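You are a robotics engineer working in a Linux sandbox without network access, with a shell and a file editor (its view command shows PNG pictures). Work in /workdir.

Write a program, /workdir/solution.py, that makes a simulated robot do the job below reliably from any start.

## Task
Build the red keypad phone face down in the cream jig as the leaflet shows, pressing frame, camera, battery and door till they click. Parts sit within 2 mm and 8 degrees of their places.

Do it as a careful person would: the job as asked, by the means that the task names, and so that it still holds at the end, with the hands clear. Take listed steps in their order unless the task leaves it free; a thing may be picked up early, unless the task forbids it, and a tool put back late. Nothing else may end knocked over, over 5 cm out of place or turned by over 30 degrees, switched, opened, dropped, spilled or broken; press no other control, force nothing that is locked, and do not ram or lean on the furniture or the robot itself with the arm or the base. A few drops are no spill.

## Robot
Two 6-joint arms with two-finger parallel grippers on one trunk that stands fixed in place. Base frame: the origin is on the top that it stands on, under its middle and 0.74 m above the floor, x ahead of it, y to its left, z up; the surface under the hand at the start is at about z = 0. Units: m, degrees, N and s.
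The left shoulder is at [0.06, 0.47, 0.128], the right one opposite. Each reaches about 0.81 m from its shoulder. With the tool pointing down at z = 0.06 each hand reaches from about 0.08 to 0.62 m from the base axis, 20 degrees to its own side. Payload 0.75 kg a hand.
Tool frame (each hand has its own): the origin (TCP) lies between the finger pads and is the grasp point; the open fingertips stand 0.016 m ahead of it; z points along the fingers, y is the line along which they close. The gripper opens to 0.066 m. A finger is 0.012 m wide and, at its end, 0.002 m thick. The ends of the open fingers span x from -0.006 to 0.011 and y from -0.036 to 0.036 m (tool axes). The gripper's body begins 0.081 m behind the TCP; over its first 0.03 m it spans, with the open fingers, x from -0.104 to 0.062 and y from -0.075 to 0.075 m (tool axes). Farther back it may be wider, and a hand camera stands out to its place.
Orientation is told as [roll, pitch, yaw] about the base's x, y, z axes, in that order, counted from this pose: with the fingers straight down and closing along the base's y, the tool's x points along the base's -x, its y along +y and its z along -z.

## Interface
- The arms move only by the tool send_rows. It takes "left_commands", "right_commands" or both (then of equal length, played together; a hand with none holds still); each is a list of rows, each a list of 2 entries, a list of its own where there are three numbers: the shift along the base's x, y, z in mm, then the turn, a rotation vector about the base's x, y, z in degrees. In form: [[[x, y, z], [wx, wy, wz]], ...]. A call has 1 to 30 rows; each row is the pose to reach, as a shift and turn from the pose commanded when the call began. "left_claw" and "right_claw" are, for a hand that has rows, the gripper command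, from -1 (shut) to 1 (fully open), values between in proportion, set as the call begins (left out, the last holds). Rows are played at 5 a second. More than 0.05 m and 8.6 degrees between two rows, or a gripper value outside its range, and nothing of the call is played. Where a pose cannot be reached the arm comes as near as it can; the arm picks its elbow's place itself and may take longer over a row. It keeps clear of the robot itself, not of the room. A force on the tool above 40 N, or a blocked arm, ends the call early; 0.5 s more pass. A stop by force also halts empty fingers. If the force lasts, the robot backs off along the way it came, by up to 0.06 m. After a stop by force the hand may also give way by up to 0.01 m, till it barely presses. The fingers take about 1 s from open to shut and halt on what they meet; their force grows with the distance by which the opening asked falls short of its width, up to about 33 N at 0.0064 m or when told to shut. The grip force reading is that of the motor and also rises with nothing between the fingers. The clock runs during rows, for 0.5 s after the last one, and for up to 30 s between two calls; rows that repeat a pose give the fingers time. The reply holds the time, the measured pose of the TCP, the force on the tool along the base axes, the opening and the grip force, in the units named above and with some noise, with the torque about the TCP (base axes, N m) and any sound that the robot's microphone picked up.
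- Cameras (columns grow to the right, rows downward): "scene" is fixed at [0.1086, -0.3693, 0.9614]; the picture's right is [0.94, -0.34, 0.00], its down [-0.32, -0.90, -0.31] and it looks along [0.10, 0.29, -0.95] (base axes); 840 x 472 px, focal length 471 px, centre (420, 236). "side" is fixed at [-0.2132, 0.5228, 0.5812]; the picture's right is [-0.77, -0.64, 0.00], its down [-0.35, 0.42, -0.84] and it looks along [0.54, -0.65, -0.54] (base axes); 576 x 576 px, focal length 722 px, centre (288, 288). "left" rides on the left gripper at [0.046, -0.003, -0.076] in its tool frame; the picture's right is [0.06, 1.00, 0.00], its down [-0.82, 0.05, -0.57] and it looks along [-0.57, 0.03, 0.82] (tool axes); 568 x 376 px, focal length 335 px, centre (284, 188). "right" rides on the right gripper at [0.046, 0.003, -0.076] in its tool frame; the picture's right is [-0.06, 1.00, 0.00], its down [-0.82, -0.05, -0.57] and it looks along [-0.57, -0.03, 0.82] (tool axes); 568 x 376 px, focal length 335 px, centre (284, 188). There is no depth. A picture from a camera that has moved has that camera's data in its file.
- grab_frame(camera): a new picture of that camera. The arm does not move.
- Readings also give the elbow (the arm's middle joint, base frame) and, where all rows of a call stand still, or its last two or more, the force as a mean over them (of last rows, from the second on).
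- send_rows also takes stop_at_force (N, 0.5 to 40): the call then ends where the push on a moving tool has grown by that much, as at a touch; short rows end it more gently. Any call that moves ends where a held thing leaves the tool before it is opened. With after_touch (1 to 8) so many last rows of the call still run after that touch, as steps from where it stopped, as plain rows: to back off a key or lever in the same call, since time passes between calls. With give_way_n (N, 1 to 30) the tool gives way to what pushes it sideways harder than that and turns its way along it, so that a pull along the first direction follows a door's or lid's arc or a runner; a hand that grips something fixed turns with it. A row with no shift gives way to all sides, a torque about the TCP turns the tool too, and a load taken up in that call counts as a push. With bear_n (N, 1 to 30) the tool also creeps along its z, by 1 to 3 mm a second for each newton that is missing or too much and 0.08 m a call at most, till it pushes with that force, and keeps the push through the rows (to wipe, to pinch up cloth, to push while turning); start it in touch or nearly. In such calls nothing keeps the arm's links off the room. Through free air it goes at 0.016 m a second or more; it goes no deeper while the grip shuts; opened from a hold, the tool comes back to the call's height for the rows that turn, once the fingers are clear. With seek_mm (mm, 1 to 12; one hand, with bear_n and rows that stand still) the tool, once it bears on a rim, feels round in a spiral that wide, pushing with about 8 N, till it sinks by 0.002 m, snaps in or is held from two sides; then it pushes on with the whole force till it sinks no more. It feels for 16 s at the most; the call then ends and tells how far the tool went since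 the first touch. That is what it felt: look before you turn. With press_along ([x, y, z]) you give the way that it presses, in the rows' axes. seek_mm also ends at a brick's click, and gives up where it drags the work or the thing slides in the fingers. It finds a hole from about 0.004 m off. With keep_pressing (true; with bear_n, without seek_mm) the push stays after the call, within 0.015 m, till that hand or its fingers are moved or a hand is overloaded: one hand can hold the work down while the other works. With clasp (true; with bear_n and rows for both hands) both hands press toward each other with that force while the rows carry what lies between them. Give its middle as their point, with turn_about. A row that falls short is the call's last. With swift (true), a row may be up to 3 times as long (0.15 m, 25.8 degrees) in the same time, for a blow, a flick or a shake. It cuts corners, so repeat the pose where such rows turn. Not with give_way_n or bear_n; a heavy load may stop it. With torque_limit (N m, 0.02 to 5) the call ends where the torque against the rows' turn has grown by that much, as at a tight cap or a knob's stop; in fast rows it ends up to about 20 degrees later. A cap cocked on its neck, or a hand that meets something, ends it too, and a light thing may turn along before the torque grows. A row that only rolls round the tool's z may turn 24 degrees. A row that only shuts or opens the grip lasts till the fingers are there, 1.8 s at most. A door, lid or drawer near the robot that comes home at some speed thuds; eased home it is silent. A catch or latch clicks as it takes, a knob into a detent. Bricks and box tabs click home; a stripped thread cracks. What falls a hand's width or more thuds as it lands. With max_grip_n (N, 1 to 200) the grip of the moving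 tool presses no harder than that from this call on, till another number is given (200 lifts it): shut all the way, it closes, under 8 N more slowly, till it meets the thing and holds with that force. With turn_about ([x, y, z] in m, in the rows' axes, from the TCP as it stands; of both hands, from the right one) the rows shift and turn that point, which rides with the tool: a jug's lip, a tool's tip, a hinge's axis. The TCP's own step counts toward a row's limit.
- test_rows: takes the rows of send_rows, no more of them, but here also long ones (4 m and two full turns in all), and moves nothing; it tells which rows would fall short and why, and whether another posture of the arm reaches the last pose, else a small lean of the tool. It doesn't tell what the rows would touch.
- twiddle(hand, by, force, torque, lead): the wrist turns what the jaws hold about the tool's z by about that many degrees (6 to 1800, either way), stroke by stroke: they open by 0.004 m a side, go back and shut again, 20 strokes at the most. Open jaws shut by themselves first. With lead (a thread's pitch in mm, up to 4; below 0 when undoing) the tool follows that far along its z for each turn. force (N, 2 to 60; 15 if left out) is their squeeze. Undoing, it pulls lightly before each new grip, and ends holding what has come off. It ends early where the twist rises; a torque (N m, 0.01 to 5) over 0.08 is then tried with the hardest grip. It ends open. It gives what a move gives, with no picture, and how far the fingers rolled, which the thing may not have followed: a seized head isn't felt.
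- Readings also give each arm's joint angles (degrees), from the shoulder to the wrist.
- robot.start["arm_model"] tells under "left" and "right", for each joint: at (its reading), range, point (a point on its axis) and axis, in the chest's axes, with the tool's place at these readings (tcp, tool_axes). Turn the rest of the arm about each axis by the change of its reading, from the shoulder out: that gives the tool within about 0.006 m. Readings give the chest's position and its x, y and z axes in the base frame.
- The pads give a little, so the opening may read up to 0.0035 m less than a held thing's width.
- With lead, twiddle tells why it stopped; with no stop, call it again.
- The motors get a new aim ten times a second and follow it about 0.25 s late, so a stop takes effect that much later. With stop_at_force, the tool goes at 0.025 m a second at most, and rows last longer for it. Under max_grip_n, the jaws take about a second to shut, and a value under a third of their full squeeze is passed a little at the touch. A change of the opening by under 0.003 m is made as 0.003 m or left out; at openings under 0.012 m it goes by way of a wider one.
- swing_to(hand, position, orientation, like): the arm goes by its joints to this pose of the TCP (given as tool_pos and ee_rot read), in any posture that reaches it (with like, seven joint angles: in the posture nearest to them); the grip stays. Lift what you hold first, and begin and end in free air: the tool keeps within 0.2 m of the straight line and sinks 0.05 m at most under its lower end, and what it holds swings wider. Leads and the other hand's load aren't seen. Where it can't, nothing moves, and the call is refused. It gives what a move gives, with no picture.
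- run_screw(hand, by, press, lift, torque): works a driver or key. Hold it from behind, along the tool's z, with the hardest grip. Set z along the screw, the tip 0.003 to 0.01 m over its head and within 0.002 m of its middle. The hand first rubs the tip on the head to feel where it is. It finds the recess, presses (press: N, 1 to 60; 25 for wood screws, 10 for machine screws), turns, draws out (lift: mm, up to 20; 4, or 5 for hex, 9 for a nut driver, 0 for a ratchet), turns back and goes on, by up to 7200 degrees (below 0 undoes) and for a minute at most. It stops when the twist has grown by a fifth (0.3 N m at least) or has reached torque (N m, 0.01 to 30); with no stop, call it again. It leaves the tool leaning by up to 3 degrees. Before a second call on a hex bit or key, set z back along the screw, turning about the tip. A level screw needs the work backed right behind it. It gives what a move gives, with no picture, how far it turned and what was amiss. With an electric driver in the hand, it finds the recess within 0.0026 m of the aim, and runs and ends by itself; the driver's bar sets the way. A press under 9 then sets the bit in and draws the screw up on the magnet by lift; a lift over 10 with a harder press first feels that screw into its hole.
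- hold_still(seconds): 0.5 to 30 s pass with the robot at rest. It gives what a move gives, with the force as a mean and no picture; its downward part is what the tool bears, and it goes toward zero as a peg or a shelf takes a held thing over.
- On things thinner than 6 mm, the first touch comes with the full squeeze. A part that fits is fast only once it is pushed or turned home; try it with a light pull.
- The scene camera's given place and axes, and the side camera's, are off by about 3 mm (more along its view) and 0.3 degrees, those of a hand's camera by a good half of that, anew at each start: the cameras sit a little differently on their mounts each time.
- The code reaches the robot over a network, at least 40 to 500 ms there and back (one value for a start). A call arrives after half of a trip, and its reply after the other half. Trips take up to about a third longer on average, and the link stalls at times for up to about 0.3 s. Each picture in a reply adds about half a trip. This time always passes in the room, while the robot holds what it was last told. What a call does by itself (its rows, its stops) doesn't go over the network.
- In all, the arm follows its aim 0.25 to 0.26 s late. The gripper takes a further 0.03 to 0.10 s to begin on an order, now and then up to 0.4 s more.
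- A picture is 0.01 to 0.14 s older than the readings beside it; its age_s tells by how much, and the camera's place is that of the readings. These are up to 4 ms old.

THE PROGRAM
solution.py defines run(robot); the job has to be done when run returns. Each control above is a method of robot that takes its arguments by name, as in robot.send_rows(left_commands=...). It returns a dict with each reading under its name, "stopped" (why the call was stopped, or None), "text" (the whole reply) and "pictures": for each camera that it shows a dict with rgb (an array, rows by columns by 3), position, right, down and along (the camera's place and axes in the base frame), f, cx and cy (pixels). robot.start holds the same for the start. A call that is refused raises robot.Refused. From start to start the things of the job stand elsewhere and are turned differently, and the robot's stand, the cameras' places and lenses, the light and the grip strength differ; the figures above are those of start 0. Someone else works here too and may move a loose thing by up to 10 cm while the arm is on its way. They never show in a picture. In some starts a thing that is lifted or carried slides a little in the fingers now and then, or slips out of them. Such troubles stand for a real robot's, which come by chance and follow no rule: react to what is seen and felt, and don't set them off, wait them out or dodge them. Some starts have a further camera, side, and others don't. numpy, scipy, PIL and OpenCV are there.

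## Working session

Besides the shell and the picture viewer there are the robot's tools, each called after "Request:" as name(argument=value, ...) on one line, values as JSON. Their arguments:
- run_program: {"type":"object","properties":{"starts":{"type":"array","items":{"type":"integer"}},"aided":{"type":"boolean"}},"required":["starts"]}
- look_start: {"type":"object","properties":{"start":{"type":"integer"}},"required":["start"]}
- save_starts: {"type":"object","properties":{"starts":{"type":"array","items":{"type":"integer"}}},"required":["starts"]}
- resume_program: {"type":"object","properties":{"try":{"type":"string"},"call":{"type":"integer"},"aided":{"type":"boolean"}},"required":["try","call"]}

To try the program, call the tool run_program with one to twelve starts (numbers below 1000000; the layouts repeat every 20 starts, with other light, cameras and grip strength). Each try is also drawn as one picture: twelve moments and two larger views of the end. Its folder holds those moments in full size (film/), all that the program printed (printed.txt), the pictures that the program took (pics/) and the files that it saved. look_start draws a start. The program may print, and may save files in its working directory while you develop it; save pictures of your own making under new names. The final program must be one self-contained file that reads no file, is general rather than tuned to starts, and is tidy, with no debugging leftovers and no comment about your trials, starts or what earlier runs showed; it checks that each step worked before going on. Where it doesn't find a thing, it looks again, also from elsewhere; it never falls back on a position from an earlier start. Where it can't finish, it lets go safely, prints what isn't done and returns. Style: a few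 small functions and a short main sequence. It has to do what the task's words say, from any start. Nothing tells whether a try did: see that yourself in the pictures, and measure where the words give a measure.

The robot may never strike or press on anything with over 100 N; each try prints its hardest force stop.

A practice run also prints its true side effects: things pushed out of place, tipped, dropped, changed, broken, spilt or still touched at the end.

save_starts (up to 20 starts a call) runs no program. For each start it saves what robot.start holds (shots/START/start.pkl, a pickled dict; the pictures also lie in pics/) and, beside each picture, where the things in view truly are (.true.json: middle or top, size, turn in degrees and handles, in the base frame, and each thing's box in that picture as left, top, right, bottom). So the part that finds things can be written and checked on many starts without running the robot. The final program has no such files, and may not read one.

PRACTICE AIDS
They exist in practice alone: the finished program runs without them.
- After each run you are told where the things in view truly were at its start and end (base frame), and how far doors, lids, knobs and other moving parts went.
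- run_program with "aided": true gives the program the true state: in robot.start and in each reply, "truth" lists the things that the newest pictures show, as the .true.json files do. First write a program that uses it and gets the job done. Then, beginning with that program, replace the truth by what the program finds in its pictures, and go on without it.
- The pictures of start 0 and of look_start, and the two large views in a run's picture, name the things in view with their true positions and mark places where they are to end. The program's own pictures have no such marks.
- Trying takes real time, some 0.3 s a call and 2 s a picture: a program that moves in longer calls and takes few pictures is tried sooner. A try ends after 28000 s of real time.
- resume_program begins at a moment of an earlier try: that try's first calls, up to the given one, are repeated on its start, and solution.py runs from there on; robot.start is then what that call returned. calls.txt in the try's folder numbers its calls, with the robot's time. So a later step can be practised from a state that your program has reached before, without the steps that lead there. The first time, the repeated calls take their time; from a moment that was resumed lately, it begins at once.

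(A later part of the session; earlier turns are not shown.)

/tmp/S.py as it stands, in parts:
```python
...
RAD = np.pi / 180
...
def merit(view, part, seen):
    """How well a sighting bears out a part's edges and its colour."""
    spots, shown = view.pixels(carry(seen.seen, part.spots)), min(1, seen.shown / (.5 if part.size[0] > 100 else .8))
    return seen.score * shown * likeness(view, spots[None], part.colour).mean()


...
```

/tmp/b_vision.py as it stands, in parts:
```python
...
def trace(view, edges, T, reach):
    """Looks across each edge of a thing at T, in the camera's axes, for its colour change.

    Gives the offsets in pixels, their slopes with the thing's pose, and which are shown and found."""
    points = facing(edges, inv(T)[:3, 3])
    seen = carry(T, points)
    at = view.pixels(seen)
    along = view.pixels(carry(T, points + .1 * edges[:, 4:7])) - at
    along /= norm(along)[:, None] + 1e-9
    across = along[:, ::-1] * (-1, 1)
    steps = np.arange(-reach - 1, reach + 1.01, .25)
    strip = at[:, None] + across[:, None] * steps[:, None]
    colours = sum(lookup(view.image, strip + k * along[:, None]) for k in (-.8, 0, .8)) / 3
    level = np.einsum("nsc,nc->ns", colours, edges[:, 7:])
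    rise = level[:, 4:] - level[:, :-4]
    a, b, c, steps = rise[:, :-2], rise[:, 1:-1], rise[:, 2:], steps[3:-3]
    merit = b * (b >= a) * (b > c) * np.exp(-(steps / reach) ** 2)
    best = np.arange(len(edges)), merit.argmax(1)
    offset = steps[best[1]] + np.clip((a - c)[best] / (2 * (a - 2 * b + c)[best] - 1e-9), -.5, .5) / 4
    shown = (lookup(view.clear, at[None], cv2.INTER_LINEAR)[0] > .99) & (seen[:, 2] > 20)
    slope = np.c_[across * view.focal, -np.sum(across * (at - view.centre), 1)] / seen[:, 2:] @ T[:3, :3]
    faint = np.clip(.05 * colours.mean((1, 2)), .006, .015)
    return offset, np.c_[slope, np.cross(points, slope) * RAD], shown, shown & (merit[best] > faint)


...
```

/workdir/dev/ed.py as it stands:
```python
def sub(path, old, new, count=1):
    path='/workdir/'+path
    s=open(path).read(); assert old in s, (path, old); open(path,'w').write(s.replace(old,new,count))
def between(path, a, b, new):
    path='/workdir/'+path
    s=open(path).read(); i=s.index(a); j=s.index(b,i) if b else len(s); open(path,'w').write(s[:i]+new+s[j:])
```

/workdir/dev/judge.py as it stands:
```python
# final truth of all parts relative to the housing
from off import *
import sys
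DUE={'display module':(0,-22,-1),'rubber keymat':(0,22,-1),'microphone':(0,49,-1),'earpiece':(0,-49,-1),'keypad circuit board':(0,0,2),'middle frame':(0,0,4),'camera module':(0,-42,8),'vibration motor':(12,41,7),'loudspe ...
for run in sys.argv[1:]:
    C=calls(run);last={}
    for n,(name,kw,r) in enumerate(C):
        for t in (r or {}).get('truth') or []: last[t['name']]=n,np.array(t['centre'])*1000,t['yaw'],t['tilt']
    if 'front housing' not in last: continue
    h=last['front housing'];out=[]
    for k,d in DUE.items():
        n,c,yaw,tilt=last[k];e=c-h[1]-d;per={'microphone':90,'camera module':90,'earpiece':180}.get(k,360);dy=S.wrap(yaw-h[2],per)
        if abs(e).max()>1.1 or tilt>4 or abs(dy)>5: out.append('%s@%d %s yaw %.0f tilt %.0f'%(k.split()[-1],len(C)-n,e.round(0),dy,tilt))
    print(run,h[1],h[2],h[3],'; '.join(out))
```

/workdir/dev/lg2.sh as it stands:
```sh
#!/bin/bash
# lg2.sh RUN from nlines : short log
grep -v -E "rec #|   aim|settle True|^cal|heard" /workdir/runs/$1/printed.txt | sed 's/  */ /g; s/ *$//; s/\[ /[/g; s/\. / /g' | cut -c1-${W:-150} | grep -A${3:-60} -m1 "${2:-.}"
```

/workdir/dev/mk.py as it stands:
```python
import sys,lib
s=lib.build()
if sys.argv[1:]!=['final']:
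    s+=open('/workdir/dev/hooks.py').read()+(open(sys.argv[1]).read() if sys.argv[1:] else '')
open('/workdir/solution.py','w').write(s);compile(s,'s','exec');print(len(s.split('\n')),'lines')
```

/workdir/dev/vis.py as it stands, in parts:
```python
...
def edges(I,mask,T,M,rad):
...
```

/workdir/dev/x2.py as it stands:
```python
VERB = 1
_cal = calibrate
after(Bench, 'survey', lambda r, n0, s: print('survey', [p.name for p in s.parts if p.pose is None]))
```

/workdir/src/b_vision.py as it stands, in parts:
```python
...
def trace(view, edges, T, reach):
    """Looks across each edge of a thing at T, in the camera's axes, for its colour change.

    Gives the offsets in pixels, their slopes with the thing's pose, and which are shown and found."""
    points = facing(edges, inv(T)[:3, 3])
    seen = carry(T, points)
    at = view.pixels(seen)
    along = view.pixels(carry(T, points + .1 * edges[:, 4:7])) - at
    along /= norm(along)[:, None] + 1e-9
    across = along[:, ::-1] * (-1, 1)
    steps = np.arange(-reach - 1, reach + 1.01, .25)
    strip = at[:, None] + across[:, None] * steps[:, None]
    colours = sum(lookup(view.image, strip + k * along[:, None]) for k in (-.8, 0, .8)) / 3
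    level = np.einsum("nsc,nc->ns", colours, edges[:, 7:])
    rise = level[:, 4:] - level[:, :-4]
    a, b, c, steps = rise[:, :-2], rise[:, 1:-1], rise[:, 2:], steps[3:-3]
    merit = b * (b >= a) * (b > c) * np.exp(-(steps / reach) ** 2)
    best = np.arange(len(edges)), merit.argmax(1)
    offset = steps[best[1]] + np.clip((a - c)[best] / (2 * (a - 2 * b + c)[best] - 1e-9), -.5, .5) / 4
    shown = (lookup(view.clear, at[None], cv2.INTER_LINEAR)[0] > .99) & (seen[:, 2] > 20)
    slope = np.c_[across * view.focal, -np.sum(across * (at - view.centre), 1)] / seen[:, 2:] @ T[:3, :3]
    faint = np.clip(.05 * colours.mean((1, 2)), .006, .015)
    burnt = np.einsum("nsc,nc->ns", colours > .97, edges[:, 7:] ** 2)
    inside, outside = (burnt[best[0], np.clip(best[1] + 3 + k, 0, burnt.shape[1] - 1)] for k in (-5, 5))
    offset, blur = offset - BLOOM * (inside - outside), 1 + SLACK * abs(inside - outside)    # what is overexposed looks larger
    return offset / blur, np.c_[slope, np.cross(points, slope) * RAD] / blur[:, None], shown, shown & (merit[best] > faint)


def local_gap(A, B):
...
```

```bash
cd /workdir/dev; cp /tmp/b_vision.py ../src/b_vision.py; python - <<'E'
from ed import *
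sub('src/b_vision.py','''    return offset, np.c_[slope, np.cross(points, slope) * RAD], shown, shown & (merit[best] > faint)
''','''    burnt = np.einsum("nsc,nc->ns", colours > .97, edges[:, 7:] ** 2)
    inside, outside = (burnt[best[0], np.clip(best[1] + k, 0, len(steps) + 5)] for k in (-2, 8))
    bloom, slope = .8 * (inside - outside), np.c_[slope, np.cross(points, slope) * RAD]    # glare swells a face
    blur = 1 + .6 * abs(bloom)
    return (offset - bloom) / blur, slope / blur[:, None], shown, shown & (merit[best] > faint)
''')
E
R="045_start4[12]" python v3.py 1 | head -2; python mk.py x2.py
```

```text
045_start41 mic 0.1/1.00 ear 0.7/1.00 cam 0.2/0.84 vib 0.4/0.89 lou -0.0/1.00 SIM 0.8/1.00 bat 0.7/0.99
045_start42 mic 0.3/1.00 ear 0.6/1.00 cam 0.2/0.93 vib 1.8/0.72 lou 0.2/1.00 SIM 1.0/0.96 SIM 1.0/0.67 bat 0.6/0.89
1282 lines
```

Request:
run_program(starts=[63,62,47,48,49,50,52,54,55,56,57,58], aided=true)

```text
start 63: the program ran to its end; ended at 869 s after 520 calls; force stops 0; side effects: none; picture: runs/047_start63/film.png
truly, at the start (base frame, m): front housing middle [0.122, 0.035, 0.02], turned -68.0 degrees; rubber keymat middle [0.181, 0.098, 0.018], turned -68.0 degrees; display module middle [0.209, 0.028, 0.018], turned -68.0 degrees; keypad circuit board middle [0.269, 0.093, 0.017], turned -68.0 degrees; loudspeaker middle [0.233, -0.276, 0.018], turned -97.0 degrees; sim card middle [0.221, -0.38, 0.016], turned -97.0 degrees; middle frame middle [0.103, -0.123, 0.005], turned 133.0 degrees; keypad battery middle [0.305, -0.334, 0.019], turned -97.0 degrees; battery door middle [0.436, -0.049, 0.004], turned -118.0 degrees; housing parts rest middle [0.196, 0.064, 0.008], turned -68.0 degrees; small parts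 rest middle [0.235, -0.326, 0.008], turned -97.0 degrees; torch module middle [0.29, 0.265, 0.014], turned -90.0 degrees; charge indicator middle [0.235, 0.265, 0.014], turned -90.0 degrees; button cap middle [0.34, 0.265, 0.015], turned -90.0 degrees; port cover middle [0.395, 0.265, 0.02], turned -90.0 degrees; keypad phone leaflet middle [0.625, -0.035, 0.133], turned -90.0 degrees
truly, at the end (base frame, m): front housing middle [0.26, -0.09, 0.016], turned -90.0 degrees; rubber keymat middle [0.259, -0.068, 0.015], turned -90.0 degrees; display module middle [0.26, -0.112, 0.015], turned -90.0 degrees; keypad circuit board middle [0.259, -0.09, 0.018], turned -90.0 degrees; loudspeaker middle [0.233, -0.276, 0.018], turned -97.0 degrees; vibration motor middle [0.226, -0.33, 0.018], turned -97.0 degrees; sim card middle [0.221, -0.38, 0.016], turned -97.0 degrees; middle frame middle [0.26, -0.09, 0.02], turned -90.0 degrees; keypad battery middle [0.305, -0.334, 0.019], turned -97.0 degrees; battery door middle [0.436, -0.049, 0.004], turned -118.0 degrees; spring plate middle [0.24, 0.36, 0.018], turned -90.0 degrees; copper contact plate middle [0.318, 0.36, 0.021], turned -90.0 degrees; small parts rest middle [0.235, -0.326, 0.008], turned -97.0 degrees; circuit parts rest middle [0.318, 0.325, 0.008], turned -90.0 degrees; charge indicator middle [0.235, 0.265, 0.014], turned -90.0 degrees; torch module middle [0.29, 0.265, 0.014], turned -90.0 degrees

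start 62: the program ran to its end; ended at 1007 s after 596 calls; force stops 0; side effects: none; picture: runs/047_start62/film.png
truly, at the start (base frame, m): front housing middle [0.307, 0.204, 0.02], turned -90.0 degrees; rubber keymat middle [0.385, 0.242, 0.018], turned -90.0 degrees; display module middle [0.386, 0.166, 0.018], turned -90.0 degrees; earpiece middle [0.14, -0.218, 0.018], turned -65.0 degrees; microphone middle [0.161, -0.263, 0.018], turned -65.0 degrees; keypad circuit board middle [0.465, 0.206, 0.017], turned -90.0 degrees; loudspeaker middle [0.207, -0.187, 0.018], turned -65.0 degrees; vibration motor middle [0.23, -0.236, 0.018], turned -65.0 degrees; sim card middle [0.251, -0.282, 0.016], turned -65.0 degrees; middle frame middle [0.182, -0.022, 0.005], turned 76.0 degrees; camera module middle [0.182, -0.309, 0.019], turned -65.0 degrees; keypad battery middle [0.298, -0.199, 0.019], turned -65.0 degrees; battery door middle [0.367, 0.013, 0.004], turned 82.0 degrees; housing parts rest middle [0.387, 0.205, 0.008], turned -90.0 degrees; small parts rest middle [0.235, -0.229, 0.008], turned -65.0 degrees; keypad phone leaflet middle [0.614, 0.046, 0.133], turned -90.0 degrees
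truly, at the end (base frame, m): front housing middle [0.26, 0.01, 0.016], turned -90.0 degrees; rubber keymat middle [0.26, 0.032, 0.015], turned -90.0 degrees; display module middle [0.259, -0.012, 0.015], turned -90.0 degrees; keypad circuit board middle [0.259, 0.01, 0.018], turned -90.0 degrees; loudspeaker middle [0.25, 0.051, 0.024], turned -90.0 degrees; sim card middle [0.26, 0.01, 0.022], turned -90.0 degrees; middle frame middle [0.26, 0.01, 0.02], turned -90.0 degrees; keypad battery middle [0.26, 0.01, 0.025], turned -90.0 degrees; battery door middle [0.26, 0.01, 0.025], turned -90.0 degrees; charge indicator middle [0.235, 0.365, 0.014], turned -90.0 degrees; torch module middle [0.29, 0.365, 0.014], turned -90.0 degrees; spring plate middle [0.24, 0.46, 0.018], turned -90.0 degrees; copper contact plate middle [0.318, 0.46, 0.021], turned -90.0 degrees; button cap middle [0.34, 0.365, 0.015], turned -90.0 degrees; circuit parts rest middle [0.318, 0.425, 0.008], turned -90.0 degrees; port cover middle [0.395, 0.365, 0.02], turned -90.0 degrees

start 47: the program ran to its end; ended at 945 s after 550 calls; force stops 0; side effects: none; picture: runs/047_start47/film.png
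truly, at the start (base frame, m): front housing middle [0.168, 0.167, 0.02], turned -78.0 degrees; rubber keymat middle [0.236, 0.219, 0.018], turned -78.0 degrees; display module middle [0.252, 0.145, 0.018], turned -78.0 degrees; keypad circuit board middle [0.322, 0.199, 0.017], turned -78.0 degrees; loudspeaker middle [0.224, -0.166, 0.018], turned -58.0 degrees; sim card middle [0.279, -0.256, 0.016], turned -58.0 degrees; middle frame middle [0.343, 0.004, 0.005], turned -106.0 degrees; keypad battery middle [0.317, -0.168, 0.019], turned -58.0 degrees; battery door middle [0.429, 0.021, 0.004], turned -89.0 degrees; small parts rest middle [0.257, -0.205, 0.008], turned -58.0 degrees; housing parts rest middle [0.246, 0.183, 0.008], turned -78.0 degrees; keypad phone leaflet middle [0.587, 0.017, 0.133], turned -86.0 degrees; torch module middle [0.29, 0.365, 0.014], turned -90.0 degrees; charge indicator middle [0.235, 0.365, 0.014], turned -90.0 degrees; button cap middle [0.34, 0.365, 0.015], turned -90.0 degrees; port cover middle [0.395, 0.365, 0.02], turned -90.0 degrees
truly, at the end (base frame, m): front housing middle [0.26, 0.01, 0.016], turned -90.0 degrees; rubber keymat middle [0.26, 0.032, 0.015], turned -90.0 degrees; display module middle [0.259, -0.012, 0.015], turned -90.0 degrees; keypad circuit board middle [0.26, 0.01, 0.018], turned -90.0 degrees; loudspeaker middle [0.251, 0.051, 0.024], turned -90.0 degrees; sim card middle [0.26, 0.01, 0.022], turned -90.0 degrees; middle frame middle [0.26, 0.01, 0.02], turned -90.0 degrees; keypad battery middle [0.26, 0.01, 0.025], turned -90.0 degrees; battery door middle [0.26, 0.01, 0.025], turned -90.0 degrees; charge indicator middle [0.235, 0.365, 0.014], turned -90.0 degrees; torch module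 middle [0.29, 0.365, 0.014], turned -90.0 degrees; spring plate middle [0.24, 0.46, 0.018], turned -90.0 degrees; copper contact plate middle [0.318, 0.46, 0.021], turned -90.0 degrees; button cap middle [0.34, 0.365, 0.015], turned -90.0 degrees; circuit parts rest middle [0.318, 0.425, 0.008], turned -90.0 degrees; port cover middle [0.395, 0.365, 0.02], turned -90.0 degrees

start 48: the program ran to its end; ended at 1075 s after 623 calls; force stops 0; side effects: none; picture: runs/047_start48/film.png
truly, at the start (base frame, m): front housing middle [0.233, 0.127, 0.02], turned -91.0 degrees; rubber keymat middle [0.312, 0.163, 0.018], turned -91.0 degrees; display module middle [0.31, 0.087, 0.018], turned -91.0 degrees; keypad circuit board middle [0.391, 0.124, 0.017], turned -91.0 degrees; loudspeaker middle [0.235, -0.268, 0.018], turned -100.0 degrees; sim card middle [0.217, -0.372, 0.016], turned -100.0 degrees; middle frame middle [0.348, -0.065, 0.005], turned 99.0 degrees; camera module middle [0.145, -0.354, 0.019], turned -100.0 degrees; keypad battery middle [0.303, -0.33, 0.019], turned -100.0 degrees; battery door middle [0.091, -0.108, 0.004], turned -65.0 degrees; top cap middle [0.455, 0.51, 0.013], turned -90.0 degrees; bottom cap middle [0.365, 0.51, 0.005], turned -90.0 degrees; charging board middle [0.396, 0.36, 0.021], turned -90.0 degrees; copper contact plate middle [0.318, 0.36, 0.021], turned -90.0 degrees; small parts rest middle [0.234, -0.319, 0.008], turned -100.0 degrees; power bank leaflet middle [0.619, 0.51, 0.133], turned -90.0 degrees
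truly, at the end (base frame, m): front housing middle [0.26, -0.09, 0.016], turned -90.0 degrees; rubber keymat middle [0.259, -0.068, 0.015], turned -90.0 degrees; display module middle [0.26, -0.112, 0.015], turned -90.0 degrees; keypad circuit board middle [0.26, -0.09, 0.018], turned -90.0 degrees; loudspeaker middle [0.251, -0.05, 0.024], turned -90.0 degrees; vibration motor middle [0.272, -0.05, 0.023], turned -93.0 degrees; sim card middle [0.26, -0.091, 0.022], turned -90.0 degrees; middle frame middle [0.26, -0.09, 0.02], turned -90.0 degrees; camera module middle [0.26, -0.132, 0.024], turned -90.0 degrees; keypad battery middle [0.26, -0.09, 0.025], turned -90.0 degrees; battery door middle [0.26, -0.09, 0.025], turned -90.0 degrees; spring plate middle [0.24, 0.36, 0.018], turned -90.0 degrees; copper contact plate middle [0.318, 0.36, 0.021], turned -90.0 degrees; small parts rest middle [0.234, -0.319, 0.008], turned -100.0 degrees; circuit parts rest middle [0.318, 0.325, 0.008], turned -90.0 degrees; charge indicator middle [0.235, 0.265, 0.014], turned -90.0 degrees

start 49: the program ran to its end; ended at 1077 s after 661 calls; force stops 0; side effects: none; picture: runs/047_start49/film.png
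truly, at the start (base frame, m): front housing middle [0.231, 0.213, 0.02], turned -81.0 degrees; rubber keymat middle [0.302, 0.262, 0.018], turned -81.0 degrees; display module middle [0.314, 0.187, 0.018], turned -81.0 degrees; earpiece middle [0.104, -0.19, 0.018], turned -57.0 degrees; microphone middle [0.132, -0.231, 0.018], turned -57.0 degrees; keypad circuit board middle [0.387, 0.239, 0.017], turned -81.0 degrees; loudspeaker middle [0.166, -0.149, 0.018], turned -57.0 degrees; vibration motor middle [0.196, -0.195, 0.018], turned -57.0 degrees; sim card middle [0.224, -0.236, 0.016], turned -57.0 degrees; middle frame middle [0.358, 0.038, 0.005], turned -76.0 degrees; camera module middle [0.159, -0.273, 0.019], turned -57.0 degrees; keypad battery middle [0.258, -0.147, 0.019], turned -57.0 degrees; battery door middle [0.435, 0.01, 0.004], turned -90.0 degrees; housing parts rest middle [0.31, 0.226, 0.008], turned -81.0 degrees; small parts rest middle [0.2, -0.186, 0.008], turned -57.0 degrees; button cap middle [0.34, 0.365, 0.015], turned -90.0 degrees
truly, at the end (base frame, m): front housing middle [0.26, 0.01, 0.016], turned -90.0 degrees; rubber keymat middle [0.26, 0.033, 0.015], turned -90.0 degrees; display module middle [0.26, -0.011, 0.015], turned -90.0 degrees; earpiece middle [0.259, -0.039, 0.015], turned -91.0 degrees; microphone middle [0.259, 0.059, 0.015], turned -90.0 degrees; keypad circuit board middle [0.26, 0.011, 0.018], turned -90.0 degrees; loudspeaker middle [0.25, 0.051, 0.024], turned -89.0 degrees; vibration motor middle [0.272, 0.051, 0.023], turned -77.0 degrees; sim card middle [0.259, 0.01, 0.022], turned -90.0 degrees; middle frame middle [0.26, 0.01, 0.02], turned -90.0 degrees; camera module middle [0.26,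 -0.032, 0.024], turned -90.0 degrees; keypad battery middle [0.26, 0.01, 0.025], turned -90.0 degrees; battery door middle [0.26, 0.01, 0.025], turned -90.0 degrees; charge indicator middle [0.235, 0.365, 0.014], turned -90.0 degrees; torch module middle [0.29, 0.365, 0.014], turned -90.0 degrees; spring plate middle [0.24, 0.46, 0.018], turned -90.0 degrees

start 50: the program ran to its end; ended at 1576 s after 918 calls; force stops 0; side effects: none; picture: runs/047_start50/film.png
truly, at the start (base frame, m): front housing middle [0.217, 0.192, 0.02], turned -83.0 degrees; rubber keymat middle [0.29, 0.237, 0.018], turned -83.0 degrees; display module middle [0.299, 0.162, 0.018], turned -83.0 degrees; earpiece middle [0.225, -0.127, 0.018], turned -89.0 degrees; microphone middle [0.226, -0.177, 0.018], turned -89.0 degrees; keypad circuit board middle [0.374, 0.21, 0.017], turned -83.0 degrees; loudspeaker middle [0.299, -0.126, 0.018], turned -89.0 degrees; vibration motor middle [0.3, -0.181, 0.018], turned -89.0 degrees; sim card middle [0.301, -0.231, 0.016], turned -89.0 degrees; middle frame middle [0.166, 0.038, 0.005], turned 37.0 degrees; camera module middle [0.227, -0.227, 0.019], turned -89.0 degrees; keypad battery middle [0.378, -0.175, 0.019], turned -89.0 degrees; battery door middle [0.348, 0.021, 0.004], turned -93.0 degrees; small parts rest middle [0.308, -0.176, 0.008], turned -89.0 degrees; housing parts rest middle [0.296, 0.201, 0.008], turned -83.0 degrees; keypad phone leaflet middle [0.585, 0.008, 0.133], turned -93.0 degrees
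truly, at the end (base frame, m): front housing middle [0.26, 0.01, 0.016], turned -90.0 degrees; rubber keymat middle [0.259, 0.032, 0.015], turned -90.0 degrees; display module middle [0.259, -0.013, 0.015], turned -90.0 degrees; earpiece middle [0.259, -0.04, 0.015], turned -90.0 degrees; microphone middle [0.259, 0.059, 0.015], turned -90.0 degrees; keypad circuit board middle [0.326, -0.028, 0.008], turned -109.0 degrees; loudspeaker middle [0.299, -0.126, 0.018], turned -89.0 degrees; vibration motor middle [0.3, -0.181, 0.018], turned -89.0 degrees; sim card middle [0.301, -0.231, 0.016], turned -89.0 degrees; middle frame middle [0.166, 0.038, 0.005], turned 37.0 degrees; camera module middle [0.227, -0.227, 0.019], turned -89.0 degrees; keypad battery middle [0.378, -0.175, 0.019], turned -89.0 degrees; battery door middle [0.385, 0.006, 0.004], turned -87.0 degrees; small parts rest middle [0.308, -0.176, 0.008], turned -89.0 degrees; charge indicator middle [0.235, 0.365, 0.014], turned -90.0 degrees; torch module middle [0.29, 0.365, 0.014], turned -90.0 degrees

start 52: the program ran to its end; ended at 874 s after 534 calls; force stops 0; side effects: none; picture: runs/047_start52/film.png
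truly, at the start (base frame, m): front housing middle [0.179, 0.114, 0.02], turned -92.0 degrees; rubber keymat middle [0.259, 0.148, 0.018], turned -92.0 degrees; display module middle [0.256, 0.072, 0.018], turned -92.0 degrees; earpiece middle [0.201, -0.206, 0.018], turned -113.0 degrees; microphone middle [0.182, -0.252, 0.018], turned -113.0 degrees; keypad circuit board middle [0.337, 0.108, 0.017], turned -92.0 degrees; loudspeaker middle [0.27, -0.234, 0.018], turned -113.0 degrees; vibration motor middle [0.249, -0.285, 0.018], turned -113.0 degrees; sim card middle [0.23, -0.331, 0.016], turned -113.0 degrees; middle frame middle [0.306, -0.081, 0.005], turned -97.0 degrees; camera module middle [0.163, -0.298, 0.019], turned -113.0 degrees; keypad battery middle [0.323, -0.31, 0.019], turned -113.0 degrees; battery door middle [0.378, -0.086, 0.004], turned -88.0 degrees; housing parts rest middle [0.259, 0.111, 0.008], turned -92.0 degrees; port cover middle [0.345, 0.265, 0.02], turned -90.0 degrees; keypad phone leaflet middle [0.542, -0.166, 0.133], turned -91.0 degrees
truly, at the end (base frame, m): front housing middle [0.21, -0.09, 0.016], turned -90.0 degrees; rubber keymat middle [0.21, -0.069, 0.015], turned -90.0 degrees; display module middle [0.209, -0.113, 0.015], turned -90.0 degrees; earpiece middle [0.21, -0.139, 0.015], turned -90.0 degrees; microphone middle [0.21, -0.042, 0.015], turned -90.0 degrees; keypad circuit board middle [0.21, -0.09, 0.018], turned -90.0 degrees; loudspeaker middle [0.201, -0.05, 0.024], turned -89.0 degrees; vibration motor middle [0.221, -0.05, 0.023], turned -89.0 degrees; sim card middle [0.209, -0.091, 0.022], turned -90.0 degrees; middle frame middle [0.21, -0.09, 0.02], turned -90.0 degrees; camera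 module middle [0.21, -0.132, 0.024], turned -90.0 degrees; keypad battery middle [0.21, -0.09, 0.025], turned -90.0 degrees; battery door middle [0.21, -0.09, 0.025], turned -90.0 degrees; copper contact plate middle [0.268, 0.36, 0.021], turned -90.0 degrees; spring plate middle [0.19, 0.36, 0.018], turned -90.0 degrees; circuit parts rest middle [0.268, 0.325, 0.008], turned -90.0 degrees

start 54: the program ran to its end; ended at 970 s after 632 calls; force stops 0; side effects: none; picture: runs/047_start54/film.png
truly, at the start (base frame, m): front housing middle [0.244, 0.222, 0.02], turned -97.0 degrees; rubber keymat middle [0.327, 0.249, 0.018], turned -97.0 degrees; display module middle [0.317, 0.173, 0.018], turned -97.0 degrees; keypad circuit board middle [0.401, 0.202, 0.017], turned -97.0 degrees; loudspeaker middle [0.339, -0.162, 0.018], turned -106.0 degrees; vibration motor middle [0.324, -0.215, 0.018], turned -106.0 degrees; sim card middle [0.31, -0.263, 0.016], turned -106.0 degrees; middle frame middle [0.127, -0.154, 0.005], turned 99.0 degrees; keypad battery middle [0.4, -0.232, 0.019], turned -106.0 degrees; battery door middle [0.364, 0.023, 0.004], turned -65.0 degrees; housing parts rest middle [0.324, 0.212, 0.008], turned -97.0 degrees; small parts rest middle [0.333, -0.212, 0.008], turned -106.0 degrees; keypad phone leaflet middle [0.605, 0.081, 0.133], turned -93.0 degrees; button cap middle [0.34, 0.365, 0.015], turned -90.0 degrees; port cover middle [0.395, 0.365, 0.02], turned -90.0 degrees; torch module middle [0.29, 0.365, 0.014], turned -90.0 degrees
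truly, at the end (base frame, m): front housing middle [0.26, 0.01, 0.016], turned -90.0 degrees; rubber keymat middle [0.259, 0.032, 0.015], turned -90.0 degrees; display module middle [0.259, -0.012, 0.015], turned -90.0 degrees; keypad circuit board middle [0.259, 0.011, 0.018], turned -90.0 degrees; loudspeaker middle [0.25, 0.051, 0.024], turned -90.0 degrees; sim card middle [0.259, 0.01, 0.022], turned -90.0 degrees; middle frame middle [0.26, 0.01, 0.02], turned -90.0 degrees; battery door middle [0.26, 0.01, 0.025], turned -90.0 degrees; charge indicator middle [0.235, 0.365, 0.014], turned -90.0 degrees; torch module middle [0.29, 0.365, 0.014], turned -90.0 degrees; spring plate middle [0.24, 0.46, 0.018], turned -90.0 degrees; button cap middle [0.34, 0.365, 0.015], turned -90.0 degrees; copper contact plate middle [0.318, 0.46, 0.021], turned -90.0 degrees; circuit parts rest middle [0.318, 0.425, 0.008], turned -90.0 degrees; port cover middle [0.395, 0.365, 0.02], turned -90.0 degrees; charging board middle [0.396, 0.46, 0.021], turned -90.0 degrees

start 55: the program ran to its end; ended at 939 s after 615 calls; force stops 0; side effects: none; picture: runs/047_start55/film.png
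truly, at the start (base frame, m): front housing middle [0.192, 0.19, 0.02], turned -85.0 degrees; rubber keymat middle [0.267, 0.233, 0.018], turned -85.0 degrees; display module middle [0.273, 0.158, 0.018], turned -85.0 degrees; earpiece middle [0.254, -0.103, 0.018], turned -96.0 degrees; keypad circuit board middle [0.35, 0.203, 0.017], turned -85.0 degrees; loudspeaker middle [0.328, -0.111, 0.018], turned -96.0 degrees; vibration motor middle [0.322, -0.166, 0.018], turned -96.0 degrees; sim card middle [0.316, -0.216, 0.016], turned -96.0 degrees; middle frame middle [0.123, -0.199, 0.005], turned -81.0 degrees; keypad battery middle [0.4, -0.169, 0.019], turned -96.0 degrees; battery door middle [0.377, 0.017, 0.004], turned -13.0 degrees; small parts rest middle [0.33, -0.162, 0.008], turned -96.0 degrees; housing parts rest middle [0.272, 0.197, 0.008], turned -85.0 degrees; keypad phone leaflet middle [0.603, 0.09, 0.133], turned -89.0 degrees; torch module middle [0.29, 0.365, 0.014], turned -90.0 degrees; charge indicator middle [0.235, 0.365, 0.014], turned -90.0 degrees
truly, at the end (base frame, m): front housing middle [0.26, 0.01, 0.016], turned -90.0 degrees; rubber keymat middle [0.259, 0.032, 0.015], turned -90.0 degrees; display module middle [0.259, -0.012, 0.015], turned -90.0 degrees; earpiece middle [0.26, -0.039, 0.015], turned -90.0 degrees; keypad circuit board middle [0.26, 0.01, 0.018], turned -90.0 degrees; loudspeaker middle [0.25, 0.051, 0.024], turned -90.0 degrees; vibration motor middle [0.271, 0.051, 0.023], turned -73.0 degrees; sim card middle [0.259, 0.01, 0.022], turned -90.0 degrees; middle frame middle [0.26, 0.01, 0.02], turned -90.0 degrees; keypad battery middle [0.26, 0.01, 0.025], turned -90.0 degrees; battery door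 middle [0.26, 0.01, 0.025], turned -90.0 degrees; charge indicator middle [0.235, 0.365, 0.014], turned -90.0 degrees; torch module middle [0.29, 0.365, 0.014], turned -90.0 degrees; spring plate middle [0.24, 0.46, 0.018], turned -90.0 degrees; copper contact plate middle [0.318, 0.46, 0.021], turned -90.0 degrees; circuit parts rest middle [0.318, 0.425, 0.008], turned -90.0 degrees

start 56: the program ran to its end; ended at 964 s after 588 calls; force stops 0; side effects: none; picture: runs/047_start56/film.png
truly, at the start (base frame, m): front housing middle [0.249, 0.158, 0.02], turned -98.0 degrees; rubber keymat middle [0.331, 0.183, 0.018], turned -98.0 degrees; display module middle [0.32, 0.108, 0.018], turned -98.0 degrees; earpiece middle [0.292, -0.183, 0.018], turned -123.0 degrees; keypad circuit board middle [0.405, 0.135, 0.017], turned -98.0 degrees; loudspeaker middle [0.354, -0.224, 0.018], turned -123.0 degrees; vibration motor middle [0.323, -0.27, 0.018], turned -123.0 degrees; sim card middle [0.296, -0.312, 0.016], turned -123.0 degrees; middle frame middle [0.357, -0.02, 0.005], turned -99.0 degrees; keypad battery middle [0.392, -0.308, 0.019], turned -123.0 degrees; battery door middle [0.451, -0.035, 0.004], turned 72.0 degrees; small parts rest middle [0.333, -0.27, 0.008], turned -123.0 degrees; housing parts rest middle [0.328, 0.147, 0.008], turned -98.0 degrees; button cap middle [0.34, 0.315, 0.015], turned -90.0 degrees; port cover middle [0.395, 0.315, 0.02], turned -90.0 degrees; torch module middle [0.29, 0.315, 0.014], turned -90.0 degrees
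truly, at the end (base frame, m): front housing middle [0.26, -0.04, 0.016], turned -90.0 degrees; display module middle [0.259, -0.061, 0.015], turned -90.0 degrees; keypad circuit board middle [0.259, -0.04, 0.018], turned -90.0 degrees; loudspeaker middle [0.25, 0.001, 0.024], turned -89.0 degrees; vibration motor middle [0.271, 0.001, 0.023], turned -88.0 degrees; sim card middle [0.26, -0.04, 0.022], turned -90.0 degrees; middle frame middle [0.26, -0.04, 0.02], turned -90.0 degrees; camera module middle [0.26, -0.082, 0.024], turned -90.0 degrees; keypad battery middle [0.26, -0.04, 0.025], turned -90.0 degrees; battery door middle [0.26, -0.04, 0.025], turned -90.0 degrees; spring plate middle [0.24, 0.41, 0.018], turned -90.0 degrees; copper contact plate middle [0.318, 0.41, 0.021], turned -90.0 degrees; charge indicator middle [0.235, 0.315, 0.014], turned -90.0 degrees; torch module middle [0.29, 0.315, 0.014], turned -90.0 degrees; circuit parts rest middle [0.318, 0.375, 0.008], turned -90.0 degrees; button cap middle [0.34, 0.315, 0.015], turned -90.0 degrees

start 57: the program ran to its end; ended at 1039 s after 596 calls; force stops 0; side effects: none; picture: runs/047_start57/film.png
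truly, at the start (base frame, m): front housing middle [0.138, 0.193, 0.02], turned -86.0 degrees; rubber keymat middle [0.214, 0.236, 0.018], turned -86.0 degrees; display module middle [0.219, 0.16, 0.018], turned -86.0 degrees; earpiece middle [0.29, -0.155, 0.018], turned -92.0 degrees; microphone middle [0.288, -0.205, 0.018], turned -92.0 degrees; keypad circuit board middle [0.296, 0.205, 0.017], turned -86.0 degrees; loudspeaker middle [0.364, -0.158, 0.018], turned -92.0 degrees; vibration motor middle [0.362, -0.213, 0.018], turned -92.0 degrees; sim card middle [0.361, -0.263, 0.016], turned -92.0 degrees; middle frame middle [0.156, -0.145, 0.005], turned 119.0 degrees; camera module middle [0.287, -0.255, 0.019], turned -92.0 degrees; keypad battery middle [0.44, -0.21, 0.019], turned -92.0 degrees; battery door middle [0.407, -0.003, 0.004], turned 105.0 degrees; housing parts rest middle [0.218, 0.199, 0.008], turned -86.0 degrees; keypad phone leaflet middle [0.59, 0.132, 0.133], turned -84.0 degrees; small parts rest middle [0.37, -0.208, 0.008], turned -92.0 degrees
truly, at the end (base frame, m): front housing middle [0.26, 0.011, 0.016], turned -90.0 degrees; rubber keymat middle [0.259, 0.032, 0.015], turned -90.0 degrees; display module middle [0.259, -0.012, 0.015], turned -90.0 degrees; keypad circuit board middle [0.259, 0.01, 0.018], turned -90.0 degrees; loudspeaker middle [0.25, 0.051, 0.024], turned -90.0 degrees; sim card middle [0.259, 0.01, 0.022], turned -90.0 degrees; middle frame middle [0.26, 0.011, 0.02], turned -90.0 degrees; keypad battery middle [0.26, 0.011, 0.025], turned -90.0 degrees; battery door middle [0.26, 0.011, 0.025], turned -90.0 degrees; charge indicator middle [0.235, 0.365, 0.014], turned -90.0 degrees; torch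 module middle [0.29, 0.365, 0.014], turned -90.0 degrees; spring plate middle [0.24, 0.46, 0.018], turned -90.0 degrees; button cap middle [0.34, 0.365, 0.015], turned -90.0 degrees; copper contact plate middle [0.318, 0.46, 0.021], turned -90.0 degrees; circuit parts rest middle [0.318, 0.425, 0.008], turned -90.0 degrees; port cover middle [0.395, 0.365, 0.02], turned -90.0 degrees

start 58: the program ran to its end; ended at 1000 s after 644 calls; force stops 0; side effects: none; picture: runs/047_start58/film.png
truly, at the start (base frame, m): front housing middle [0.277, 0.087, 0.02], turned -94.0 degrees; rubber keymat middle [0.357, 0.118, 0.018], turned -94.0 degrees; display module middle [0.352, 0.043, 0.018], turned -94.0 degrees; earpiece middle [0.254, -0.231, 0.018], turned -93.0 degrees; microphone middle [0.251, -0.281, 0.018], turned -93.0 degrees; keypad circuit board middle [0.435, 0.076, 0.017], turned -94.0 degrees; loudspeaker middle [0.328, -0.236, 0.018], turned -93.0 degrees; vibration motor middle [0.324, -0.291, 0.018], turned -93.0 degrees; sim card middle [0.321, -0.341, 0.016], turned -93.0 degrees; middle frame middle [0.104, -0.097, 0.005], turned 148.0 degrees; camera module middle [0.248, -0.331, 0.019], turned -93.0 degrees; keypad battery middle [0.403, -0.29, 0.019], turned -93.0 degrees; battery door middle [0.411, -0.127, 0.004], turned -109.0 degrees; top cap middle [0.455, 0.51, 0.013], turned -90.0 degrees; bottom cap middle [0.365, 0.51, 0.005], turned -90.0 degrees; small parts rest middle [0.333, -0.286, 0.008], turned -93.0 degrees
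truly, at the end (base frame, m): front housing middle [0.26, -0.09, 0.016], turned -90.0 degrees; rubber keymat middle [0.26, -0.069, 0.015], turned -90.0 degrees; display module middle [0.259, -0.113, 0.015], turned -90.0 degrees; earpiece middle [0.259, -0.14, 0.015], turned -90.0 degrees; microphone middle [0.259, -0.042, 0.015], turned -90.0 degrees; keypad circuit board middle [0.259, -0.09, 0.018], turned -90.0 degrees; loudspeaker middle [0.25, -0.05, 0.024], turned -88.0 degrees; vibration motor middle [0.271, -0.05, 0.023], turned -88.0 degrees; sim card middle [0.259, -0.091, 0.022], turned -90.0 degrees; middle frame middle [0.26, -0.09, 0.02], turned -90.0 degrees; camera module middle [0.26, -0.132, 0.024], turned -90.0 degrees; keypad battery middle [0.26, -0.09, 0.025], turned -90.0 degrees; battery door middle [0.26, -0.09, 0.025], turned -90.0 degrees; spring plate middle [0.24, 0.36, 0.018], turned -90.0 degrees; copper contact plate middle [0.318, 0.36, 0.021], turned -90.0 degrees; circuit parts rest middle [0.318, 0.325, 0.008], turned -90.0 degrees
```

```bash
cd /workdir/dev; cat > sum.sh <<'E'
#!/bin/bash
python judge.py $(cd ../runs; ls -d $1*) | cut -c1-170; for r in ../runs/$1*; do echo "$(basename $r): $(grep -E "Setback|Stopped|built|REFUSED|Trace|Error" $r/printed.txt | sed 's/Setback with the //; s/stopped in row.*the held thing left.*/SLIP/; s/Not fitted.*//' | cut -c1-70 | uniq -c | sed 's/^ *//' | tr '\n' '|')"; done
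E
chmod +x sum.sh; ./sum.sh 047; W=140 ./lg2.sh 047_start63 "FIT.*middle frame" 22; W=140 ./lg2.sh 047_start50 "RECHECK.*micro" 70
```

```text
047_start47 [260.  10.  16.] -90.0 0 
047_start48 [260. -90.  16.] -90.0 0 
047_start49 [260.  10.  16.] -90.0 0 motor@1 [0. 0. 0.] yaw 13 tilt 0
047_start50 [260.  10.  16.] -90.0 0 board@1 [ 66. -38. -10.] yaw -19 tilt 17; frame@1 [-94.  28. -15.] yaw 127 tilt 0; module@1 [ -33. -195.   -5.] yaw 1 tilt 0; motor@1
047_start52 [210. -90.  16.] -90.0 0 
047_start54 [260.  10.  16.] -90.0 0 
047_start55 [260.  10.  16.] -90.0 0 motor@1 [-1.  0.  0.] yaw 17 tilt 0
047_start56 [260. -40.  16.] -90.0 0 
047_start57 [260.  11.  16.] -90.0 0 microphone@284 [-1. -2.  0.] yaw 0 tilt 0; earpiece@282 [-1. -2.  0.] yaw 0 tilt 0
047_start58 [260. -90.  16.] -90.0 0 
047_start62 [260.  10.  16.] -90.0 0 
047_start63 [260. -90.  16.] -90.0 0 module@60 [-103. -232.  -11.] yaw -6 tilt 90; motor@58 [ -46. -281.   -5.] yaw -7 tilt 0; loudspeaker@1 [ -18. -227.   -6.] yaw -7 ti
047_start47: 1 The phone is built.|
047_start48: 1 The phone is built.|
047_start49: 1 The phone is built.|
047_start50: 1 circuit board: SLIP|3 circuit board: the arm does not follow|2 circuit board: the fingers do not get round it|2 circuit board: the arm does not follow|2 circuit board: the fingers do not get round it|1 circuit board: SLIP|1 Stopped: the circuit board does not go in.  |
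047_start52: 1 middle frame: SLIP|1 The phone is built.|
047_start54: 1 The phone is built.|
047_start55: 1 front housing: SLIP|1 The phone is built.|
047_start56: 1 SIM card: SLIP|1 battery: SLIP|1 The phone is built.|
047_start57: 1 The phone is built.|
047_start58: 1 The phone is built.|
047_start62: 1 The phone is built.|
047_start63: 11 camera: it is not to be seen between the fingers|1    REFUSED swing_to it found no way there; nothing moved|1 Stopped: the camera is not to be found.  |
FIT #296 t509 middle frame
 tri 0.91 [141.62 -370.16 16 1.48 -0.23 -97.79]
 located #301 camera right [141.62 -370.16 16 -97.79] true [148 -367 16 22 -97 0.]
 picked #311 width 8.5 force 7.1 hold [-0.04 -0 -1 0 20.82 180 ]
Setback with the camera: it is not to be seen between the fingers
Setback with the camera: it is not to be seen between the fingers
 ! #327 swing_to stopped (right hand): the arm was blocked (hand on the robot's body); the commanded pose is now the measured one ["stopped 
 tri 0.89 [141.43 -370.04 17.36 -0.08 0.29 -99.18]
 located #332 camera right [141.43 -370.04 17.36 -99.18] true [148 -366 16 22 -99 0.]
 picked #336 width 8.2 force 15.7 hold [-0.42 0 -1.05 0 20.82 180 ]
Setback with the camera: it is not to be seen between the fingers
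Setback with the camera: it is not to be seen between the fingers
Setback with the camera: it is not to be seen between the fingers
 ! #368 swing_to stopped (right hand): the arm was blocked (hand on the robot's body); the commanded pose is now the measured one ["stopped 
 tri 0.95 [142.09 -370.14 17.58 0.17 0.04 -99.48]
 located #373 camera right [142.09 -370.14 17.58 -99.48] true [148 -366 16 22 -99 0.]
 picked #378 width 8.2 force 11.8 hold [-0.28 0 -2.23 0 20.77 180 ]
Setback with the camera: it is not to be seen between the fingers
Setback with the camera: it is not to be seen between the fingers
Setback with the camera: it is not to be seen between the fingers
 ! #396 swing_to stopped (right hand): the arm was blocked (hand on the robot's body); the commanded pose is now the measured one ["stopped 
 tri 0.68 [143.68 -368.59 16.69 0.94 3.39 -100.8 ]
 located #401 camera right [143.68 -368.59 16.69 -100.8 ] true [150 -365 16 22 -100 0.]
RECHECK #282 microphone
 tri 0.87 [369.15 205.55 16.4 0.23 0.09 -83.95]
 located #289 circuit board left [369.15 205.55 16.4 -83.95] true [374 210 16 19 -83 0.]
 picked #295 width 42.2 force 9.0 hold [-0.49 0 0.88 0 0.03 0 ]
 ! #296 send_rows stopped in row 11 (left hand): the held thing left the tool; the commanded pose is now the measured one ['stopped in row 1
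Setback with the circuit board: stopped in row 11 (left hand): the held thing left the tool; the commanded pose is now the measured one
 inspect #302 miss inf 0.53 0.51 [0 0 0.] true [311 24 0 16 -90 19.]
 tri 0.83 [304 20.4 7.26 -18.44 -0.1 -90.62]
 located #311 circuit board left [304 20.4 7.26 -90.62] true [311 24 0 16 -90 19.]
 settle False 24 calls [0.65 0.04 7.13 0.55 -0.51 0.04]
Setback with the circuit board: the arm does not follow
 tri 0.80 [304.01 20.35 6.86 -18.45 -0.25 -90.76]
 located #346 circuit board left [304.01 20.35 6.86 -90.76] true [311 24 0 16 -90 19.]
 drag [20 0.] 8 [24.63 10.96 -6.65]
 tri 0.83 [306.9 22.33 6.56 -17.14 -0.09 -90.57]
 located #367 circuit board left [306.9 22.33 6.56 -90.57] true [314 26 0 15 -90 17.]
 settle False 24 calls [1.99 -1.14 6.41 0.52 -0.61 -0.33]
Setback with the circuit board: the arm does not follow
 tri 0.85 [306.72 22.38 6.7 -17.28 -0.13 -90.58]
 located #402 circuit board left [306.72 22.38 6.7 -90.58] true [314 26 0 15 -90 17.]
 drag [10 -17.32] 22 [25.58 -11.01 -7.86]
 tri 0.58 [309.76 17.2 0.4 0.34 -0.2 -90.6 ]
 tri 0.00 [310.16 17.35 0.47 0.51 0.04 -90.52]
 tri 0.66 [309.93 17.16 0.33 0.16 -0.04 -90.59]
 located #447 circuit board left [309.93 17.16 0.33 -90.59] true [316 21 0 3 -90 0.]
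Setback with the circuit board: the arm does not follow
 tri 0.66 [310.12 17.06 0.48 0.81 0.07 -90.5 ]
 located #458 circuit board left [310.12 17.06 0.48 -90.5 ] true [316 21 0 3 -90 0.]
 drag [10 -17.32] 20 [11.71 -18.77 0.28]
 tri 0.50 [321.48 -1.66 0.35 1.61 0.2 -90.2 ]
 tri 0.76 [321.48 -1.96 0.39 0.39 0.04 -90.6 ]
 located #504 circuit board left [321.48 -1.96 0.39 -90.6 ] true [328 2 0 3 -90 0.]
 settle False 24 calls [2.77 1.38 4.94 0.71 -0.59 -0.2 ]
 settle False 8 calls [1.98 0.98 7.88 0.41 -0.45 0.01]
Setback with the circuit board: the fingers do not get round it
 tri 0.72 [321.25 -1.49 0.42 0.5 -0.04 -90.62]
 located #544 circuit board left [321.25 -1.49 0.42 -90.62] true [328 2 0 3 -90 0.]
 drag [0 20.] 17 [2.32 22 0.1 ]
 tri 0.58 [323.33 21.37 0.8 0.4 -0.02 -91.53]
 tri 0.66 [323.48 21.31 0.6 0.2 0.08 -91.49]
 located #577 circuit board left [323.48 21.31 0.6 -91.49] true [330 25 0 3 -91 0.]
 settle False 24 calls [3.04 2.07 4.58 0.93 -0.8 -0.16]
 settle False 8 calls [2.82 1.78 7.41 0.74 -0.69 0.02]
Setback with the circuit board: the fingers do not get round it
 tri 0.53 [323.43 21.23 -0.02 1.69 -0.67 -91.41]
 tri 0.67 [323.52 21.28 0.45 0.63 0.17 -91.38]
 located #622 circuit board left [323.52 21.28 0.45 -91.38] true [330 25 0 3 -91 0.]
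 drag [-0 -20.] 19 [-6.47 -21.47 0.15]
 tri 0.65 [316.86 -0.13 0.08 0.11 -0.19 -90.54]
 located #654 circuit board left [316.86 -0.13 0.08 -90.54] true [323 4 0 3 -90 0.]
Setback with the circuit board: the arm does not follow
 tri 0.65 [316.76 -0.11 0.22 0.33 0 -90.44]
 located #665 circuit board left [316.76 -0.11 0.22 -90.44] true [323 4 0 3 -90 0.]
 drag [-0 -20.] 20 [-7.31 -22.73 0.09]
 tri 0.64 [318.5 -17.63 0.22 0.31 -0.09 -90.01]
 located #703 circuit board right [318.5 -17.63 0.22 -90.01] true [316 -19 0 3 -90 0.]
Setback with the circuit board: the arm does not follow
 tri 0.63 [318.56 -17.68 0.61 -2.6 0.06 -89.77]
 located #714 circuit board right [318.56 -17.68 0.61 -89.77] true [316 -19 0 3 -90 0.]
 drag [10 17.32] 19 [10.47 18.72 0.4 ]
 tri 0.53 [320.16 -4.87 0.18 -1.61 -0.94 -91.06]
 tri 0.74 [320.2 -4.8 0.52 0.34 0.1 -90.56]
 located #755 circuit board left [320.2 -4.8 0.52 -90.56] true [327 -1 0 3 -90 0.]
 settle False 24 calls [2.57 1.8 4.73 0.6 -0.78 0.16]
 settle False 8 calls [2.56 0.77 7.55 0.44 -0.63 0.14]
Setback with the circuit board: the fingers do not get round it
 tri 0.67 [320.29 -4.78 0.65 0.19 -0.01 -90.6 ]
 located #795 circuit board left [320.29 -4.78 0.65 -90.6 ] true [327 -1 0 3 -90 0.]
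 drag [-0 -20.] 20 [-7.26 -22.2 -0.07]
 tri 0.71 [321.71 -21.75 0.46 -0.04 -0.21 -89.68]
 located #831 circuit board right [321.71 -21.75 0.46 -89.68] true [320 -23 0 3 -90 0.]
```

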